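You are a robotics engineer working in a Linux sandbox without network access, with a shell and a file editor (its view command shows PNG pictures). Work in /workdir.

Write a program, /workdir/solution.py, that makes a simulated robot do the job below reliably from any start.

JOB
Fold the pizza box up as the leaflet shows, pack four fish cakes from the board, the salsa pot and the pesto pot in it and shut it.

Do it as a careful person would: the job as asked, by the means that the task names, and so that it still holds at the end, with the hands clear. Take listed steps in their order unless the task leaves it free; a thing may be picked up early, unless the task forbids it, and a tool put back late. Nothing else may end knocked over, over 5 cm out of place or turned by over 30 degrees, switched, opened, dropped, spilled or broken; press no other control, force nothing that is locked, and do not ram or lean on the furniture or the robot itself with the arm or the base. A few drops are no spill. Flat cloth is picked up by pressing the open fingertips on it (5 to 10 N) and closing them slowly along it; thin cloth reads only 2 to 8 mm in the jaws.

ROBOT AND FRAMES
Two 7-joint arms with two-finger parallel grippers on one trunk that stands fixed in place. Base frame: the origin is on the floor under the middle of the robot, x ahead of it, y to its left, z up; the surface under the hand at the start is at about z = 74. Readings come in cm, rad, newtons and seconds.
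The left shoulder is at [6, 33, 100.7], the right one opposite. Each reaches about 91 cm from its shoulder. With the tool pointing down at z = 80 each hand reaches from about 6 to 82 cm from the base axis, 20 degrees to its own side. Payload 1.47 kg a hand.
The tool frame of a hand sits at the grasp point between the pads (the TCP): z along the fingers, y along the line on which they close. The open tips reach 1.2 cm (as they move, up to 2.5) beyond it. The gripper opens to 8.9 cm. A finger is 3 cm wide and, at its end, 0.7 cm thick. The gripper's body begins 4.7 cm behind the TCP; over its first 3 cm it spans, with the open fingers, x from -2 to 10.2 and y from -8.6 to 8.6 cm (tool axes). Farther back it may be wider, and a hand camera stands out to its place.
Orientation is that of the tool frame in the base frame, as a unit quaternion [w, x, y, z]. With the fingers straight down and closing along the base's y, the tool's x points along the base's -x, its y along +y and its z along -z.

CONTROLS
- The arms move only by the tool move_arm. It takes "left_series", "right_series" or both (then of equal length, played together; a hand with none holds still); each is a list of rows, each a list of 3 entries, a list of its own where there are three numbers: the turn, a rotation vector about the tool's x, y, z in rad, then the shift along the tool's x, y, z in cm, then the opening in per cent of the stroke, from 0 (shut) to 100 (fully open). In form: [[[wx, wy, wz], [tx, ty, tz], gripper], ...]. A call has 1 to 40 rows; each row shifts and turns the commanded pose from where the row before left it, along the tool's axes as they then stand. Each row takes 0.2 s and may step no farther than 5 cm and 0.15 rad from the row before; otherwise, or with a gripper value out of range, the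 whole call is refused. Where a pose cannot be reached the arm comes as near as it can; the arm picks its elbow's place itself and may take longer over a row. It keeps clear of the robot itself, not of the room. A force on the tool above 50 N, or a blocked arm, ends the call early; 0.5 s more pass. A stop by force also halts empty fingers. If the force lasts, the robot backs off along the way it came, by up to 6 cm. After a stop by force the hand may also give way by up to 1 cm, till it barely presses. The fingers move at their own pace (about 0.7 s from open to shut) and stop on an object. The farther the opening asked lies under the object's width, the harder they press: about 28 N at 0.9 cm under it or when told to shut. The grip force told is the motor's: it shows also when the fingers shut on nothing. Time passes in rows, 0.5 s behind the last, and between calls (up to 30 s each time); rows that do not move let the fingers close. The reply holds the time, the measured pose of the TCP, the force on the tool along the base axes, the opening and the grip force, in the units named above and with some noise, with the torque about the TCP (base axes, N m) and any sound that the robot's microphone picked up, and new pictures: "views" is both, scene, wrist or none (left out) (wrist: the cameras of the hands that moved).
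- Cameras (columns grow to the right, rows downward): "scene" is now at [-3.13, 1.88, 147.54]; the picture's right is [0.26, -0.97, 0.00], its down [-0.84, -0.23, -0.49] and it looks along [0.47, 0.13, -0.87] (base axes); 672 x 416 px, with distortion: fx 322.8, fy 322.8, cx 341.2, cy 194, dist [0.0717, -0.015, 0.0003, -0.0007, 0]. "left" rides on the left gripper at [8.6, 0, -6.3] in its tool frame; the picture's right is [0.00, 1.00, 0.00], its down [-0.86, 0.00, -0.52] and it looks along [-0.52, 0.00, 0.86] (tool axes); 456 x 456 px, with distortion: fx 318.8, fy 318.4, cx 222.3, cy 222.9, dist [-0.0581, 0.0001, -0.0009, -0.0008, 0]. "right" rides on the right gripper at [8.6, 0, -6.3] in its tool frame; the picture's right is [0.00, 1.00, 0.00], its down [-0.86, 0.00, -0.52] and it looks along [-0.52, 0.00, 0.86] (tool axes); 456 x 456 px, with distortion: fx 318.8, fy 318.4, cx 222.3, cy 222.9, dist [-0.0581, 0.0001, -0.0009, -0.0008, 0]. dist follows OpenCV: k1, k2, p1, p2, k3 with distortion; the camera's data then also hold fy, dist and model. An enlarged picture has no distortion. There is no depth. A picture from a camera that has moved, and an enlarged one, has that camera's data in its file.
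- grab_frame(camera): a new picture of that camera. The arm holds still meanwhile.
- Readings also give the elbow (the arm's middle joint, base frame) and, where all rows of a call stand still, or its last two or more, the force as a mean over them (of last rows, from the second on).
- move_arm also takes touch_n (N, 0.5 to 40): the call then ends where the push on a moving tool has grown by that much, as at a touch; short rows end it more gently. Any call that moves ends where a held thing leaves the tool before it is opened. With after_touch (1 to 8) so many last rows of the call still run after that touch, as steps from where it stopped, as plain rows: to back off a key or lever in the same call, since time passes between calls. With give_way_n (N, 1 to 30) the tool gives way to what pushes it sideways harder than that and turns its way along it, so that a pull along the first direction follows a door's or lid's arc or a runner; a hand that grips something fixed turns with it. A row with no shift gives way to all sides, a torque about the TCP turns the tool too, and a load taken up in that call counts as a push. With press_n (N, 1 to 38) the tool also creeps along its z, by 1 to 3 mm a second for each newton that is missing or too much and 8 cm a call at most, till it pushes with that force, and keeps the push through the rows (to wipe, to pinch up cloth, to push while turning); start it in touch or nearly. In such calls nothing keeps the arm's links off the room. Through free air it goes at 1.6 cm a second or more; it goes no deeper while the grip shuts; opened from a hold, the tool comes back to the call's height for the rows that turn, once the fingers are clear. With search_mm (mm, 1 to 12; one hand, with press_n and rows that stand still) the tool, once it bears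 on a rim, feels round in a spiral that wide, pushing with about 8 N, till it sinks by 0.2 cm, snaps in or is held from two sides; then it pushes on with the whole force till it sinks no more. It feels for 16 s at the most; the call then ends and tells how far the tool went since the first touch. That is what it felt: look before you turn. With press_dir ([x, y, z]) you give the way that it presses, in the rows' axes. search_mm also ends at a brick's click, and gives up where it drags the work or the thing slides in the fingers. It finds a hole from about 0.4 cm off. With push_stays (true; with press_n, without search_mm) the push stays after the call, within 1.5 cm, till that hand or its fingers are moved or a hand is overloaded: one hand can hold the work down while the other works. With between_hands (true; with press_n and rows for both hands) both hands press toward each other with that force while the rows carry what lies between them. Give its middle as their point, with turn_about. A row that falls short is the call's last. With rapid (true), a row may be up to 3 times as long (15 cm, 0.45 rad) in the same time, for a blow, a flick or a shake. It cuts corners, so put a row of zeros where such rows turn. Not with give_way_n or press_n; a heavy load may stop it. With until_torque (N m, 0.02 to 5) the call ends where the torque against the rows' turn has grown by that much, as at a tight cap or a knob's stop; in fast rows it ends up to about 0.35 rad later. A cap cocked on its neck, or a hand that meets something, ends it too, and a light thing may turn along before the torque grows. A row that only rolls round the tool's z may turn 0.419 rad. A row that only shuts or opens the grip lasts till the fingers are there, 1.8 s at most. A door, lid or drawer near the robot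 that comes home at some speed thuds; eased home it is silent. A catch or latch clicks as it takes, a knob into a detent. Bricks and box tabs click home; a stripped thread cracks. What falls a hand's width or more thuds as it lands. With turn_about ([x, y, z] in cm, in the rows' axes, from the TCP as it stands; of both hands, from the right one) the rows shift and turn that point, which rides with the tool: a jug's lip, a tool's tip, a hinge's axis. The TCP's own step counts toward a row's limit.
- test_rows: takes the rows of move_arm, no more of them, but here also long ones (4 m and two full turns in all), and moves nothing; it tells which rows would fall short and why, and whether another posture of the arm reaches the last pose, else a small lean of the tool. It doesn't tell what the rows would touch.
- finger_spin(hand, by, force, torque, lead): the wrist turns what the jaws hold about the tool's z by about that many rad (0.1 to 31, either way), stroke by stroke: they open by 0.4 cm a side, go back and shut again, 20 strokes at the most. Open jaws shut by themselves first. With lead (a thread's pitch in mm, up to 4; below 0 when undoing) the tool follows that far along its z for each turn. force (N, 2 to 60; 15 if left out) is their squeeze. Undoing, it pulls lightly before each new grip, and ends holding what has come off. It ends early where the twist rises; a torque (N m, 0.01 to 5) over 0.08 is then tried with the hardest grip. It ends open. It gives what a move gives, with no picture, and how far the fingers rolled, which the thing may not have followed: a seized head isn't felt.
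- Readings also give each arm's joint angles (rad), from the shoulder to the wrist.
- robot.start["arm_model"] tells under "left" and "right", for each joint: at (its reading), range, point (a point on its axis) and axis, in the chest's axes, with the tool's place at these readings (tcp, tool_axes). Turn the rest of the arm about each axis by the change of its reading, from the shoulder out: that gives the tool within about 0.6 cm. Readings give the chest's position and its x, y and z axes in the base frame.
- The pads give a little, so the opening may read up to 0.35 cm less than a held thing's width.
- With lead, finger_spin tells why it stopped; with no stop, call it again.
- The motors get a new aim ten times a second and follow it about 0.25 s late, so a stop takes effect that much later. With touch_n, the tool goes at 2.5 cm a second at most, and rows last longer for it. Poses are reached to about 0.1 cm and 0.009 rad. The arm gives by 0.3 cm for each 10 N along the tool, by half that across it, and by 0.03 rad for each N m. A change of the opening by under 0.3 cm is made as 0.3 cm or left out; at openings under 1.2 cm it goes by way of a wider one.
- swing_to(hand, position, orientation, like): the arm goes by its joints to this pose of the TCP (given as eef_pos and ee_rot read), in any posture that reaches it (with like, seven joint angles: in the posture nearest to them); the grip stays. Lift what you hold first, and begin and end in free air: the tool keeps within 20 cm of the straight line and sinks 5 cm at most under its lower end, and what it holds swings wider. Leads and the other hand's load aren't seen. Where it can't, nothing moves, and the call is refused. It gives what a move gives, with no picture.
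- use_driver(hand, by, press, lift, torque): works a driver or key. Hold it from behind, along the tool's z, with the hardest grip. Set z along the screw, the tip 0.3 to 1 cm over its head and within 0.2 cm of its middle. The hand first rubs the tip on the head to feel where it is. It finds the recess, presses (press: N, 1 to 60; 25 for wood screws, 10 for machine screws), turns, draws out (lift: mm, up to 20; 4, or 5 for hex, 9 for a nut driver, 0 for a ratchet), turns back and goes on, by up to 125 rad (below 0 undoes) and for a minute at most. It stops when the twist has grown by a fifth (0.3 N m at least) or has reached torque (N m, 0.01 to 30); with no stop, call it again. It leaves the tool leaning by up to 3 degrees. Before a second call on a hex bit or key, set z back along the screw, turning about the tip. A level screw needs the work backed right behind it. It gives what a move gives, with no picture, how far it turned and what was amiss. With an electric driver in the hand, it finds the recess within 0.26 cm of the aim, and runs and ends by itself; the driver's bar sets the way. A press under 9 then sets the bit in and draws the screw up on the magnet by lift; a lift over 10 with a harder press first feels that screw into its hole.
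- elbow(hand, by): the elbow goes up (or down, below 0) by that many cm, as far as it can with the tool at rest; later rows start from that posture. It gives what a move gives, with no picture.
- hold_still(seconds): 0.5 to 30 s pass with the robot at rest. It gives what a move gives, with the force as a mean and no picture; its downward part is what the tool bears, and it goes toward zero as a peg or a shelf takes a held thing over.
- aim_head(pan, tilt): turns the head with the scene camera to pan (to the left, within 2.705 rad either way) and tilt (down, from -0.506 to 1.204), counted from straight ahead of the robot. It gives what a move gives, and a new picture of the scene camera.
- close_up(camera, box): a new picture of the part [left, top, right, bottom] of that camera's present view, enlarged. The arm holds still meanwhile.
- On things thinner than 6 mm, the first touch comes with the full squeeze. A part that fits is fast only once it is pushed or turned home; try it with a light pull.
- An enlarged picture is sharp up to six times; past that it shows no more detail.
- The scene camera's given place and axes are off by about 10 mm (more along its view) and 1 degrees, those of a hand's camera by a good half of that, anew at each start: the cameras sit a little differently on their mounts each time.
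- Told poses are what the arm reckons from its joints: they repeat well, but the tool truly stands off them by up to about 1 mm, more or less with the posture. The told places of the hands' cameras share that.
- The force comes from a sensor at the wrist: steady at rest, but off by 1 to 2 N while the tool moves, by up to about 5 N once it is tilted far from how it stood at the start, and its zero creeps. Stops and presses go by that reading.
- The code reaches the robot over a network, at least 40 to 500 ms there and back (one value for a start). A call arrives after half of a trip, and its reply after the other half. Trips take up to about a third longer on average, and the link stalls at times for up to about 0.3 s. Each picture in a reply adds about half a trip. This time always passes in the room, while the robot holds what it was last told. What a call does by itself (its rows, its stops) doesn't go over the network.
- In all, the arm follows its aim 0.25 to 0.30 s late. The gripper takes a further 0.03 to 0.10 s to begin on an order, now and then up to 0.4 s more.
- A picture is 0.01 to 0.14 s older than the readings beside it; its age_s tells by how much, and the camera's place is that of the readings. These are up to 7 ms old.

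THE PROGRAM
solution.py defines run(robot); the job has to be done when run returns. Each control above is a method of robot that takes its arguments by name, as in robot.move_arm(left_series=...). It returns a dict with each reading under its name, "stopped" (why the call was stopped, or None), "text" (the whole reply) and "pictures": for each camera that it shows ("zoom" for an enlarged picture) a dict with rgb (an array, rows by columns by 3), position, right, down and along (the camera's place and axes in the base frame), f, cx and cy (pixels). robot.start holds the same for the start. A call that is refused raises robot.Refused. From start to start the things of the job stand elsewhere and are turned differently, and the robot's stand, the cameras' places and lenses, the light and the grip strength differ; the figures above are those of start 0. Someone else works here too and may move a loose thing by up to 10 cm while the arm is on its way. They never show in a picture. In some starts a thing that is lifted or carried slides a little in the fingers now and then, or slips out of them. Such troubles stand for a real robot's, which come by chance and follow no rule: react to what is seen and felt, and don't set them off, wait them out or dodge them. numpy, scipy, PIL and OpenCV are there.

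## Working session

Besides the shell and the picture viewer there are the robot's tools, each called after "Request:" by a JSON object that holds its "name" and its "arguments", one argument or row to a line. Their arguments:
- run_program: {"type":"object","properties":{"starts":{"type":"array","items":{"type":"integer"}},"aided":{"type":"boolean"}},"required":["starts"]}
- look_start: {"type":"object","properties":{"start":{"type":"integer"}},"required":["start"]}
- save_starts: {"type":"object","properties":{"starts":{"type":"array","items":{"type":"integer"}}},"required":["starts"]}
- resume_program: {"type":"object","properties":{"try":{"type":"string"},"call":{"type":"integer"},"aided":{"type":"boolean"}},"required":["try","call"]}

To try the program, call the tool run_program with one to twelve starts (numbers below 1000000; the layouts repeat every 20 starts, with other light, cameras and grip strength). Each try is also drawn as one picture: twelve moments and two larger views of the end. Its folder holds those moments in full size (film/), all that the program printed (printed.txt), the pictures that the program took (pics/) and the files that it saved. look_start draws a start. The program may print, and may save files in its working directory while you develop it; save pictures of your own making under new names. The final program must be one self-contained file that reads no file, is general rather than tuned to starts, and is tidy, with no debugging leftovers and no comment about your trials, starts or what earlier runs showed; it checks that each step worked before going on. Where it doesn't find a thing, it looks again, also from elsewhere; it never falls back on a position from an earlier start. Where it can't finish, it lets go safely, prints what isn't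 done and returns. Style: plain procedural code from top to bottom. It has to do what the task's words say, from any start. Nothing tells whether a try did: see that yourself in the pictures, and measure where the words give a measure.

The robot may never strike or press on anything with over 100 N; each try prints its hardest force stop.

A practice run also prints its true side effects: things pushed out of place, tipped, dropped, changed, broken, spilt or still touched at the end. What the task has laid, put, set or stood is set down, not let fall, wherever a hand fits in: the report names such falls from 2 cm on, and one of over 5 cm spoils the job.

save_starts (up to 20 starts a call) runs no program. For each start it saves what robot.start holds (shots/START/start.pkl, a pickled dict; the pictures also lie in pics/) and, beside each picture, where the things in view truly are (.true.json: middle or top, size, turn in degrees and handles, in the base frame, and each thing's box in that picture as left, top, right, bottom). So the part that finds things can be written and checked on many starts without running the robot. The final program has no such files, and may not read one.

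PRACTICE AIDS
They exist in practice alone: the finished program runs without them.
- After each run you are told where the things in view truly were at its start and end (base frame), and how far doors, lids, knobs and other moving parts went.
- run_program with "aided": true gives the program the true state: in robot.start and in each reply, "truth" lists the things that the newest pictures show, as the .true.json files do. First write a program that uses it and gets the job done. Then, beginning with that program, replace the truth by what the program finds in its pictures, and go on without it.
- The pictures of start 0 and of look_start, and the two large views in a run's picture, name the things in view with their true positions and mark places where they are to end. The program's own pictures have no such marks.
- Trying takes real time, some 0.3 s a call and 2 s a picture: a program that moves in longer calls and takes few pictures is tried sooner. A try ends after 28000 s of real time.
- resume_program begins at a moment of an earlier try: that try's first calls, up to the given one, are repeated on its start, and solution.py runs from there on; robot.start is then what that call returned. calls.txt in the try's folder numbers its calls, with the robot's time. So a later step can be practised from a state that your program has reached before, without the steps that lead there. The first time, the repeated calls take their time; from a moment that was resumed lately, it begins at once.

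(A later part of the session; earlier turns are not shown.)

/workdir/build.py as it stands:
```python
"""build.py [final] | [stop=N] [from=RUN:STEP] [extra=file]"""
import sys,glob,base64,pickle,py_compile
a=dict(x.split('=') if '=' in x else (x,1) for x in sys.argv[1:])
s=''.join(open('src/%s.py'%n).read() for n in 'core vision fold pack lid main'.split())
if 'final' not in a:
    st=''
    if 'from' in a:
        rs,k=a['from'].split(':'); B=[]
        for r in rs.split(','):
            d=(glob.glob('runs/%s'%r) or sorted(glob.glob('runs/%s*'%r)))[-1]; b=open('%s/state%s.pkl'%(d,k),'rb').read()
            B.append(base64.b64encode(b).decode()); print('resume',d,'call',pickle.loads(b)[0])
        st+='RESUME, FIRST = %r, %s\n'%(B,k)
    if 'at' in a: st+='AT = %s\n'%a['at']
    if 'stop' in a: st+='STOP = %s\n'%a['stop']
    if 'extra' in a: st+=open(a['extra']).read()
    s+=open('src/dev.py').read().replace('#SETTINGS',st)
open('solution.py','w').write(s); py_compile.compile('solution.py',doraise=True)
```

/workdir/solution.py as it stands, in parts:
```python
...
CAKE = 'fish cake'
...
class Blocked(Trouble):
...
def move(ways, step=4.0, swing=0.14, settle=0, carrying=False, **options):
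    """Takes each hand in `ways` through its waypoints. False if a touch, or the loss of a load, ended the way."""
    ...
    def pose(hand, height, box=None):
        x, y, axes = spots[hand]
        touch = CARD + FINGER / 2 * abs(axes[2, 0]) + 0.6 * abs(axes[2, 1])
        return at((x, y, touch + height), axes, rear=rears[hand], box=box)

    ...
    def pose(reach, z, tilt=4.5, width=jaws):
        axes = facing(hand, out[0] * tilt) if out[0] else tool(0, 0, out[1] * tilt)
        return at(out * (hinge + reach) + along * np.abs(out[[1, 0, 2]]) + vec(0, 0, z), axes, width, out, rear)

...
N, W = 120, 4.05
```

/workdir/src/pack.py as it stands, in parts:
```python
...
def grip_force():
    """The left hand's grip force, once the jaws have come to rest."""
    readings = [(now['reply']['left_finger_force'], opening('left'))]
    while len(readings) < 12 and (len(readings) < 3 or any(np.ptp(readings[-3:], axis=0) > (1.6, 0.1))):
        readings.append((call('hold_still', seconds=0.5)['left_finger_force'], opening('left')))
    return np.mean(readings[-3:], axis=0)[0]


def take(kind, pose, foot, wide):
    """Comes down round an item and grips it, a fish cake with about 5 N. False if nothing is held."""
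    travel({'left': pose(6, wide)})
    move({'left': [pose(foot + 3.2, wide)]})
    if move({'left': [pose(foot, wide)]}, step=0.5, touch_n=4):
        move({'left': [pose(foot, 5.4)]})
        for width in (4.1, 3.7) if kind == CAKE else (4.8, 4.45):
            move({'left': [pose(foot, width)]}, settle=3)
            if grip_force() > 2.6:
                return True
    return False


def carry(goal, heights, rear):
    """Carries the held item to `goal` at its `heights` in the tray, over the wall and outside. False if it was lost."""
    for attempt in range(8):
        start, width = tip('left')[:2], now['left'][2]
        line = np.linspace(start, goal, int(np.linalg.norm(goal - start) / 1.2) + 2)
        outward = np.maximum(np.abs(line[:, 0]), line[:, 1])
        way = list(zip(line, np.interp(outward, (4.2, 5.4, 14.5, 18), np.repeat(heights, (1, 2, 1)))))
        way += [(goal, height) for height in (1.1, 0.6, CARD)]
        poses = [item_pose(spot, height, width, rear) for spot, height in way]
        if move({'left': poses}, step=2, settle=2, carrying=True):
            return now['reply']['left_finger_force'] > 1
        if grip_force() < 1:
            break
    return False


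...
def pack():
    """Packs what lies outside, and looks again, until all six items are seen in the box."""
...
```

Request:
{"name": "resume_program", "arguments": {
  "try": "100_start24",
  "call": 279,
  "aided": true
}}

```text
start 24: the program crashed; ended at 1924 s after 674 calls; force stops 0; side effects: cake board was pushed out of place; cake board is still touched; picture: runs/122_start24/film.png
truly, at the start (base frame, cm): pizza box middle [50.4, -31.0, 74.1], turned -177.0 degrees; fish cake middle [55.0, 1.9, 76.2], turned -167.0 degrees; pizza box inside top [50.4, -31.2, 74.3], turned -177.0 degrees; fish cake middle [61.7, -3.2, 76.2], turned 143.0 degrees; fish cake middle [60.2, 8.7, 76.2], turned -67.0 degrees; fish cake middle [66.9, 3.6, 76.2], turned -117.0 degrees; salsa pot middle [72.4, 10.8, 76.5], turned -37.0 degrees; pesto pot middle [65.7, 15.8, 76.5], turned -17.0 degrees; pizza box right side middle [38.3, -31.7, 74.1], turned to 0.0 degrees (shut 90.0, open 0.0); pizza box front wall middle [49.7, -18.9, 74.1], turned to -0.0 degrees (shut 90.0, open 0.0); pizza box back wall middle [51.0, -43.1, 74.1], turned to -0.0 degrees (shut 90.0, open 0.0); pizza box right front ear middle [37.7, -19.4, 74.1], turned to -0.0 degrees (shut 90.0, open 0.0); pizza box wall top middle [49.6, -16.2, 74.1], turned to -0.0 degrees (shut 90.0, open 0.0); pizza box right back ear middle [39.0, -43.7, 74.1], turned to 0.0 degrees (shut 90.0, open 0.0); pizza box left side middle [62.4, -30.3, 74.1], turned to 0.0 degrees (shut 90.0, open 0.0); pizza box inner wall middle [49.4, -13.5, 74.1], turned to 0.0 degrees (shut 90.0, open 0.0)
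truly, at the end (base frame, cm): pizza box middle [50.5, -21.3, 74.1], turned 179.0 degrees; fish cake middle [72.0, -9.2, 75.6], turned -127.0 degrees; pizza box inside top [50.5, -21.4, 74.3], turned 179.0 degrees; fish cake middle [59.4, -4.8, 76.2], turned -158.0 degrees; fish cake middle [62.7, 3.3, 76.2], turned -60.0 degrees; fish cake middle [70.4, -1.0, 76.2], turned -109.0 degrees; salsa pot middle [74.4, 7.0, 76.5], turned -31.0 degrees; pesto pot middle [67.1, 11.3, 76.5], turned -11.0 degrees; board middle [66.3, 0.7, 74.6], turned -31.0 degrees; pizza box lid flap middle [50.1, -49.3, 89.8], turned to 58.8 degrees (shut 90.0, open 0.0); pizza box left lid wing middle [59.4, -41.4, 84.2], turned to 90.4 degrees (shut 90.0, open 0.0); pizza box left side middle [60.2, -21.4, 76.6], turned to 89.3 degrees (shut 90.0, open 0.0); pizza box front wall middle [50.7, -11.6, 76.6], turned to 89.5 degrees (shut 90.0, open 0.0); pizza box lid middle [50.2, -42.1, 82.5], turned to -0.6 degrees (shut 90.0, open 0.0); pizza box wall top middle [50.7, -11.9, 79.0], turned to 81.8 degrees (shut 90.0, open 0.0); pizza box right lid wing middle [41.2, -41.1, 84.2], turned to 94.8 degrees (shut 90.0, open 0.0)
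truly, parts that move: pizza box right side turns from 90 (shut) to 0 (open) degrees: 0 at the start, 0 to 0 on the way, 0 at the end; pizza box front wall turns from 90 (shut) to 0 (open) degrees: -0 at the start, -0 to 89.5 on the way, 89.5 at the end; pizza box back wall turns from 90 (shut) to 0 (open) degrees: -0 at the start, -0 to -0 on the way, -0 at the end; pizza box right front ear turns from 90 (shut) to 0 (open) degrees: -0 at the start, -0 to -0 on the way, -0 at the end; pizza box wall top turns from 90 (shut) to 0 (open) degrees: -0 at the start, -0 to 81.8 on the way, 81.8 at the end; pizza box right back ear turns from 90 (shut) to 0 (open) degrees: 0 at the start, 0 to 0 on the way, 0 at the end; pizza box left side turns from 90 (shut) to 0 (open) degrees: 0 at the start, 0 to 89.3 on the way, 89.3 at the end; pizza box inner wall turns from 90 (shut) to 0 (open) degrees: 0 at the start, 0 to 97.2 on the way, 97.2 at the end
30: 4.20/3.8 !22 4.04/0.1 then 0.2 dz-3.0 LOW | 85: 4.16/2.5 !3  4.04/0.1 then 0.1 dz-3.2 LOW LOW | 86: 4.32/6.6 | 87: 4.36/6.7 | 90: 4.32/6.6 !20 3.96/0.0 then 0.1 dz-2.5 LOW | 91: 4.28/5.3 !4  4.04/0.0 then 0.0 dz-2.5 LOW | 95: 4.24/4.3 !3  4.04/0.1 then 0.1 dz-2.7 LOW | Traceback (most recent call last):
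  File "<frozen runpy>", line 203, in _run_module_as_main
  File "<frozen runpy>", line 88, in _run_code
  File "solution.py", line 1209, in run
    p0 = measured('left')[0] + d; take_measured('left'); move({'left': [pose(5.4)]}, settle=2)
                                                         ~~~~^^^^^^^^^^^^^^^^^^^^^^^^^^^^^^^^^
  File "solution.py", line 227, in move
    raise OutOfReach(short.group(2))
<run_path>.OutOfReach: the arm is stretched
```

```bash
cd /workdir && python3 - <<'P'
s=open('src/pack.py').read()
s=s.replace('a fish cake with about 5 N.','a fish cake very lightly.')
s=s.replace('''        for width in (4.1, 3.7) if kind == CAKE else (4.8, 4.45):
            move({'left': [pose(foot, width)]}, settle=3)
            if grip_force() > 2.6:
''','''        for width in (4.4, 4.08) if kind == CAKE else (4.8, 4.45):
            move({'left': [pose(foot, width)]}, settle=3)
            if grip_force() > (0.8 if kind == CAKE else 2.6):
''')
s=s.replace("['left_finger_force'] > 1\n","['left_finger_force'] > 0.3\n").replace("if grip_force() < 1:","if grip_force() < 0.3:")
open('src/pack.py','w').write(s)
P
grep -n "0\.3\b" src/pack.py | head; python3 build.py final && awk 'length>120' solution.py | wc -l; wc -l solution.py; cat src/vision.py
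```

```text
7:SLOTS = [vec(x, y) for y in (-5.65, -0.3, 5.05) for x in (3.7, -3.7)]
126:            return now['reply']['left_finger_force'] > 0.3
127:        if grip_force() < 0.3:
149:    slot = next((slot for slot in SLOTS + SPARE_SLOTS if room_at(slot, others) > 0.3), None)
150:    if inside and (slot is None or merit(camera) < 0 or np.linalg.norm(slot - spot) < 0.3):
0
1362 solution.py

# ---------------------------------------------------------------- the box as a model

def ear(side, end):
    return f"{SIDES[side]} {'front' if end > 0 else 'back'} ear"


def panel_list():
    """For each panel: the panel that it hangs on, a point of its crease, its outward direction and its corners."""
    def across(*corners):
        return list(corners) + [(-x, y) for x, y in corners[::-1]]

    panels = {
        'floor': (None, (0, -HALF), (0, 1), across((HALF, -HALF), (HALF, HALF))),
        'front wall': ('floor', (0, HALF), (0, 1), across((9.7, HALF), (9.7, 14.5))),
        'wall top': ('front wall', (0, 14.5), (0, 1), across((9.35, 14.5), (9.35, 15.1))),
        'inner wall': ('wall top', (0, 15.1), (0, 1), across((9.33, 15.1), (9.07, 19.65))),
        'back wall': ('floor', (0, -HALF), (0, -1), across((HALF, -14.5), (HALF, -HALF))),
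        'lid': ('back wall', (0, -14.5), (0, -1), across((9.3, -32.85), (9.3, -14.5))),
        'flap': ('lid', (0, -32.85), (0, -1), across((7.55, -36.85), (8.75, -32.85)))}
    for side, name in SIDES.items():
        def mirrored(*corners):
            return [(side * x, y) for x, y in corners]

        panels[name + ' side'] = ('floor', (side * HALF, 0), (side, 0),
                                  mirrored((HALF, -9.35), (14.45, -9.35), (14.45, 9.35), (HALF, 9.35)))
        panels[ear(side, 1)] = (name + ' side', (0, 9.35), (0, 1),
                                mirrored((9.9, 9.35), (14.25, 9.35), (14.25, 13.3), (13.3, 15.25), (9.9, 15.25)))
        panels[ear(side, -1)] = (name + ' side', (0, -9.35), (0, -1),
                                 mirrored((9.9, -14.95), (13.3, -14.95), (14.25, -12.95), (14.25, -9.35), (9.9, -9.35)))
        panels[name + ' tab'] = ('inner wall', (0, 19.6), (0, 1),
                                 mirrored((3.6, 19.6), (7.2, 19.6), (7.2, 19.93), (3.6, 19.93)))
        panels[name + ' wing'] = ('lid', (side * 9.22, 0), (side, 0),
                                  mirrored((9.22, -32.15), (13.22, -30.6), (13.22, -19.45), (11.9, -17), (10.5, -15.55),
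                                           (9.22, -15.05)))
    return panels


def edge_samples():
    """Points along all edges of the panels' two faces: panel, the two corners' numbers and the share between them."""
    samples, first = [], 0
    for panel, (_, _, _, corners) in enumerate(PANELS.values()):
        for face in range(2):
            for i, corner in enumerate(corners):
                j = (i + 1) % len(corners)
                count = int(np.linalg.norm(np.subtract(corners[j], corner)) / 0.7)
                samples += [(panel, first + i, first + j, (k + 1) / (count + 1)) for k in range(count)]
            first += len(corners)
    return np.array(samples)


SIDES = {1: 'far', -1: 'near'}
LOCKED = ('front wall', 'wall top', 'inner wall', 'far side', 'near side', 'far front ear', 'near front ear')
PANELS = panel_list()
SAMPLES = edge_samples()


def slabs(folds):
    """The corners of each panel in the box frame. `folds` gives the creases' angles; 'floor' tips the tray up."""
    frames, result = {None: (np.eye(3), np.zeros(3))}, []
    for name, (parent, crease, outward, corners) in PANELS.items():
        crease = vec(*crease, CARD / 2)
        bend = cv2.Rodrigues(vec(outward[1], -outward[0], 0) * np.radians(folds.get(name, 0)))[0]
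        if name == 'back wall' and 'floor' in folds:
            parent = None
        axes, origin = frames[parent]
        axes, origin = frames[name] = axes @ bend, axes @ (crease - bend @ crease) + origin
        result.append(np.array([(x, y, z) for z in (0, CARD) for x, y in corners]) @ axes.T + origin)
    return result


def sample_points(corners, samples):
    share = samples[:, 3:]
    return corners[samples[:, 1].astype(int)] * (1 - share) + corners[samples[:, 2].astype(int)] * share


# ---------------------------------------------------------------- pictures

def view_of(picture, camera):
    """A picture without distortion or colour cast, with its camera's pose and the place of the arms in it."""
    matrix = vec((picture['f'], 0, picture['cx']), (0, picture.get('fy', picture['f']), picture['cy']), (0, 0, 1))
    rgb = np.ascontiguousarray(picture['rgb'])
    if picture.get('dist') is not None:
        rgb = cv2.undistort(rgb, matrix, np.array(picture['dist'], float))
    rgb = rgb.astype(np.float32) + 2
    smooth = cv2.GaussianBlur(rgb, (0, 0), 1)
    if camera not in now['white']:
        low, high = np.percentile(smooth[..., 2], (75, 92))
        now['white'][camera] = np.median(smooth[(smooth[..., 2] >= low) & (smooth[..., 2] <= high)], axis=0)
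    rgb, smooth = rgb / now['white'][camera], np.log(smooth / now['white'][camera])
    view = dict(camera=camera, matrix=matrix, size=rgb.shape[1::-1], rgb=rgb, light=np.exp(smooth.max(axis=2)),
                warm=smooth[..., 0] - smooth[..., 2], red=smooth[..., 0] - smooth[..., 1],
                position=np.array(picture['position'], float),
                axes=np.array([picture['right'], picture['down'], picture['along']], float).T,
                carrier=np.eye(3) if camera == 'scene' else measured(camera)[1])
    view['hidden'] = arm_mask(view)
    return view


def lens(view, mount=None):
    """The camera's true place and axes. `mount` is the shift and turn by which it sits off its given pose."""
    mount = now['mounts'][view['camera']] if mount is None else mount
    return (view['position'] + view['carrier'] @ mount[:3],
            cv2.Rodrigues(view['carrier'] @ np.radians(mount[3:]))[0] @ view['axes'])


def project(view, points, mount=None):
    """Pixels of points in the base frame, and how many pixels a cm takes there."""
    position, axes = lens(view, mount)
    seen = (np.asarray(points, float) - position) @ axes
    depth, matrix = np.maximum(seen[..., 2], 0.5), view['matrix']
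    return seen[..., :2] / depth[..., None] * np.diag(matrix)[:2] + matrix[:2, 2], matrix[0, 0] / depth


def on_level(view, pixels, height):
    """Where the rays through these pixels meet the level `height` over the table."""
    position, axes = lens(view)
    rays = np.concatenate([pixels, np.ones_like(pixels[..., :1])], axis=-1) @ np.linalg.inv(view['matrix']).T @ axes.T
    return position + rays * (now['table'] + height - position[2]) / np.minimum(rays[..., 2:], -1e-3)


def pick(image, pixels):
    """The image's values at these pixels, 0 outside."""
    grid = np.asarray(pixels, np.float32).reshape(len(pixels), -1, 2)
    return cv2.remap(image, grid, None, cv2.INTER_LINEAR).reshape(np.shape(pixels)[:-1] + image.shape[2:])


def from_above(view, image, middle, reach, cell, height=0.0):
    """The image laid out on the level `height` round `middle`, rows along y, and the place of each of its cells."""
    steps = np.arange(-reach, reach, cell)
    grid = np.stack([*np.meshgrid(middle[0] + steps, middle[1] + steps),
                     np.full((len(steps),) * 2, now['table'] + height)], axis=-1)
    return pick(image.astype(np.float32), project(view, grid)[0]), grid[..., :2]


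def arm_mask(view):
    """The part of a picture that the arms may hide."""
    mask = np.zeros(view['warm'].shape, np.float32)
    for hand in HANDS:
        position, axes = measured(hand)
        half = min(opening(hand), STROKE) / 2
        chains = [[((0, side * (half + 0.3), 1.5), 1.8), ((0, side * (half + 1), -2), 2),
                   ((0, side * (4 + 0.7 * half), -5), 2.4), ((0, side * 2.5, -9), 3.8)] for side in (1, -1)]
        if hand != view['camera']:
            chains += [[((0, 0, -10), 5), ((0, 0, -27), 6)], [((-4, 0, -10), 2.5), ((9, 0, -7.5), 2.8)]]
        chains = [[(position + axes @ point, radius) for point, radius in chain] for chain in chains]
        if hand != view['camera']:
            elbow = np.array(now['reply'][hand + '_elbow'], float)
            swung = turn('z', -OWN[hand] * np.degrees(now['reply'][hand + '_joint angles'][0]))
            shoulder = vec(*SHOULDER[hand], CHEST + 2) + swung @ vec(0, -5 * OWN[hand], 0)
            chains.append([(position - 25 * axes[:, 2], 8), (elbow, 8), (shoulder, 8.7)])
        for chain in chains:
            for (start, radius), (end, end_radius) in zip(chain, chain[1:]):
                pixels, scales = project(view, np.linspace(start, end, 12))
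                for pixel, scale, size in zip(pixels, scales, np.linspace(radius, end_radius, 12)):
                    if scale < view['matrix'][0, 0] / 4:
                        cv2.circle(mask, (int(pixel[0]), int(pixel[1])), int(size * scale), 1, -1)
    return mask


def snap(camera):
    return view_of(call('grab_frame', camera=camera)['pictures'][camera], camera)


def enlarged(points, margin):
    """An enlarged picture from the scene camera that takes in these points."""
    pixels, scales = project(now['scene'], points)
    low = np.maximum(pixels.min(axis=0) - margin * scales.mean(), 0)
    high = np.minimum(pixels.max(axis=0) + margin * scales.mean(), now['scene']['size'])
    reply = call('close_up', camera='scene', box=[int(value) for value in (*low, *high)])
    return view_of(reply['pictures']['zoom'], 'scene')


# ---------------------------------------------------------------- finding the box

def rough_box(view, folds, near, reach, turns):
    """The place within `reach` cm and `turns` degrees of `near` where the model best covers the brown of the card."""
    cell, half = 0.5, 48
    card = (view['warm'] > 0.3) & (view['red'] < 0.38) & (view['light'] > 0.2)
    brown = from_above(view, (card - 0.5) * (1 - view['hidden']), near, half + reach, cell)[0]
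    parts, found = slabs(folds), []
    for yaw in near[2] + np.arange(-turns, turns + 1, 3):
        shape = np.zeros((int(2 * half / cell),) * 2, np.float32)
        for corners in parts:
            shadow = on_level(view, project(view, to_world(corners, (*near[:2], yaw)))[0], 0)
            cells = np.round((shadow[:, :2] - near[:2] + half) / cell).astype(np.int32)
            cv2.fillConvexPoly(shape, cv2.convexHull(cells), 1)
        template = 2 * shape - cv2.dilate(shape, np.ones((11, 11), np.uint8))
        _, score, _, (column, row) = cv2.minMaxLoc(cv2.matchTemplate(brown, template, cv2.TM_CCORR))
        found.append((score, near[0] - reach + column * cell, near[1] - reach + row * cell, yaw))
    return vec(*max(found)[1:])


def match_outline(view, folds, box, mount, reach):
    """For the visible points of the model's outline: their samples, normals, scales and the card's edge near each."""
    parts = slabs(folds)
    corners = project(view, to_world(np.concatenate(parts), box), mount)[0]
    shape = np.zeros(np.multiply(view['warm'].shape, 4), np.uint8)
    for part in np.split(corners, np.cumsum([len(part) for part in parts])[:-1]):
        fine = np.round(np.clip(part, -4000, 4000) * 64).astype(np.int32)
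        cv2.fillConvexPoly(shape, cv2.convexHull(fine), 1, shift=4)
    pixels, scale = project(view, to_world(sample_points(np.concatenate(parts), SAMPLES), box), mount)
    along = corners[SAMPLES[:, 2].astype(int)] - corners[SAMPLES[:, 1].astype(int)]
    normals = along[:, ::-1] * (1, -1) / (np.linalg.norm(along, axis=1, keepdims=True) + 1e-9)
    normals *= np.where(pick(shape, 4 * (pixels + 0.6 * normals)) > 0, -1, 1)[:, None]

    def across(image, offsets, zoom=1):
        return pick(image, zoom * (pixels[:, None] + normals[:, None] * np.asarray(offsets)[..., None]))

    free = 1 - view['hidden']
    keep = (across(shape, (0.5, 2, 4, 6), 4).max(axis=1) == 0) & (across(shape, (-1, -2.5), 4).min(axis=1) > 0)
    keep &= across(free, (-4, 0, 4)).min(axis=1) > 0.99
    keep &= on_level(view, pixels + 4 * normals, 0)[:, 0] > now.get('edge', 0) + 0.3
    pixels, normals, scale = pixels[keep], normals[keep], scale[keep]
    if not keep.any():
        return SAMPLES[keep], normals, scale, pixels
    offsets = np.arange(-60, 60.1, 0.5)
    offsets = offsets[np.abs(offsets) < reach * scale.max() + 1.5]
    blue = np.ascontiguousarray(view['rgb'][..., 2])
    rise = across(blue, offsets + 1) - across(blue, offsets - 1)
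    rise *= (across(view['warm'], offsets + 3.5) < 0.24) & (np.abs(offsets) < reach * scale[:, None] + 1.5)
    rise *= np.maximum(across(view['warm'], offsets - 3), across(view['warm'], offsets - 5)) > 0.28
    weight = np.maximum(rise - 0.6 * rise.max(axis=1, keepdims=True), 0)
    weight *= np.abs(offsets - offsets[rise.argmax(axis=1)][:, None]) < 2.1
    offset = np.where(rise.max(axis=1) > 0.07, weight @ offsets / (weight.sum(axis=1) + 1e-9), np.nan)
    return SAMPLES[keep], normals, scale, pixels + normals * offset[:, None]


def fit_box(views, folds, box, loose=(), cameras=()):
    """Fits the box's place, the `loose` creases and the `cameras`' mounts to the card's outline in the views.

    Returns the place, the creases, the mounts and, for each panel, whether each visible point lies on the outline."""
    def unpack(values):
        mounts = dict(now['mounts'], **dict(zip(cameras, values[3 + len(loose):].reshape(-1, 6))))
        return values[:3], dict(folds, **dict(zip(loose, values[3:]))), mounts

    def misses(values):
        place, angles, mounts = unpack(values)
        corners = to_world(np.concatenate(slabs(angles)), place)
        distances = []
        for view, (samples, normals, scale, edges) in zip(views, matches):
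            pixels = project(view, sample_points(corners, samples), mounts[view['camera']])[0]
            distances.append(np.sum((pixels - edges) * normals, axis=1) / scale)
        return np.concatenate(distances)

    prior = np.concatenate([box, [folds.get(name, 0) for name in loose], np.zeros(6 * len(cameras))])
    spread = np.concatenate([(3, 3, 8), [6] * len(loose), [0.7] * 6 * len(cameras)])
    values = np.concatenate([prior[:3 + len(loose)]] + [now['mounts'][camera] for camera in cameras])
    for reach in (2.0, 1.2, 0.6, 0.3):
        place, angles, mounts = unpack(values)
        matches = [match_outline(view, angles, place, mounts[view['camera']], reach) for view in views]
        values = least_squares(lambda v: np.append(np.nan_to_num(misses(v)), 0.03 * (v - prior) / spread), values,
                               loss='cauchy', f_scale=reach / 4, x_scale=spread, max_nfev=12).x
    hits = np.abs(np.nan_to_num(misses(values), nan=9)) < 0.22
    panels = np.concatenate([match[0][:, 0] for match in matches])
    return (*unpack(values), {name: hits[panels == number] for number, name in enumerate(PANELS)})


def share(hits, *names):
    """Which part of the visible outline of these panels (of all, if none is named) lies where the model has it."""
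    chosen = np.concatenate([hits[name] for name in names or PANELS])
    return chosen.sum() / max(len(chosen), 5 if names else 40)


def look():
    """Finds the box anew in an enlarged picture. Returns its creases as measured, and how each panel fits."""
    folds = now['folds']
    loose = [name for name in folds if name not in LOCKED or 'inner wall' not in folds]
    for attempt in range(3):
        views = [enlarged(to_world(np.concatenate(slabs(folds))), 14 if attempt else 3)]
        near = rough_box(views[0], folds, now['box'], 13, 36) if attempt else now['box']
        views += [snap(hand) for hand in HANDS if attempt == 2]
        box, angles, _, hits = fit_box(views, folds, near, loose)
        if share(hits) > 0.7:
            set_box(*box)
            return angles, hits
    raise Trouble('the box is not seen as it should be')


# ---------------------------------------------------------------- finding the other things

def find_board(view):
    """The corners of the blue board, or None."""
    blue, grid = from_above(view, view['warm'] < -0.45, (50, 10), 50, 0.25, BOARD)
    contours = cv2.findContours((blue > 0.5).astype(np.uint8), cv2.RETR_EXTERNAL, cv2.CHAIN_APPROX_SIMPLE)[0]
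    hulls = [cv2.convexHull(grid[contour[:, 0, 1], contour[:, 0, 0]].astype(np.float32)) for contour in contours]
    hull = max(hulls, key=cv2.contourArea, default=None)
    if hull is not None and cv2.contourArea(hull) > 380:
        return cv2.boxPoints(cv2.minAreaRect(hull))


def find_table_edge(view):
    """The x of the wooden strip along the table's near edge, or None."""
    cell = 0.25
    warm, grid = from_above(view, np.where(view['hidden'] > 0, np.nan, view['warm']), (50, -5), 40, cell)
    bare = np.roll(np.abs(warm) < 0.17, -8, axis=1) & np.roll(np.abs(warm) < 0.17, -30, axis=1)
    strip = ((warm > 0.3) & bare)[:, :140].sum(axis=0) * cell
    if strip.max() > 10:
        return grid[0, np.flatnonzero(strip > strip.max() / 2)[-1], 0]


def find_items(view, middle, reach):
    """The kind, the place and the area of colour of each fish cake and pot within `reach` of `middle`."""
    cell, green, items = max(0.08, reach / 200), view['warm'] - view['red'], []
    colours = ((CAKE, (view['red'] > 0.38) & (green > 0.5) & (view['light'] > 0.2), 2.3, 12),
               ('salsa pot', (view['red'] > 0.3) & (green < 0.2), 3.2, 0.4),
               ('pesto pot', (view['red'] < 0) & (green > 0.1) & (green - 3 * view['red'] > 0.28), 3.2, 0.4))
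    disc = cv2.getStructuringElement(cv2.MORPH_ELLIPSE, (int(2.6 / cell) * 2 + 1,) * 2) * cell ** 2
    visible = (view['light'] > 0.13) & (view['hidden'] == 0)
    for kind, colour, height, least in colours:
        top, grid = from_above(view, colour & visible, middle, reach, cell, height)
        for _, place, _ in items:
            top[np.linalg.norm(grid - place, axis=2) < 3.3] = 0
        for _ in range(CONTENTS.count(kind)):
            _, area, _, (column, row) = cv2.minMaxLoc(cv2.filter2D(top, -1, disc, borderType=cv2.BORDER_CONSTANT))
            if area < least:
                break
            place = grid[row, column]
            for _ in range(4):
                weight = top * (np.linalg.norm(grid - place, axis=2) < 2.8)
                place = np.tensordot(weight, grid, 2) / weight.sum()
            top[weight > 0] = 0
            items.append((kind, place, area))
    return items
```

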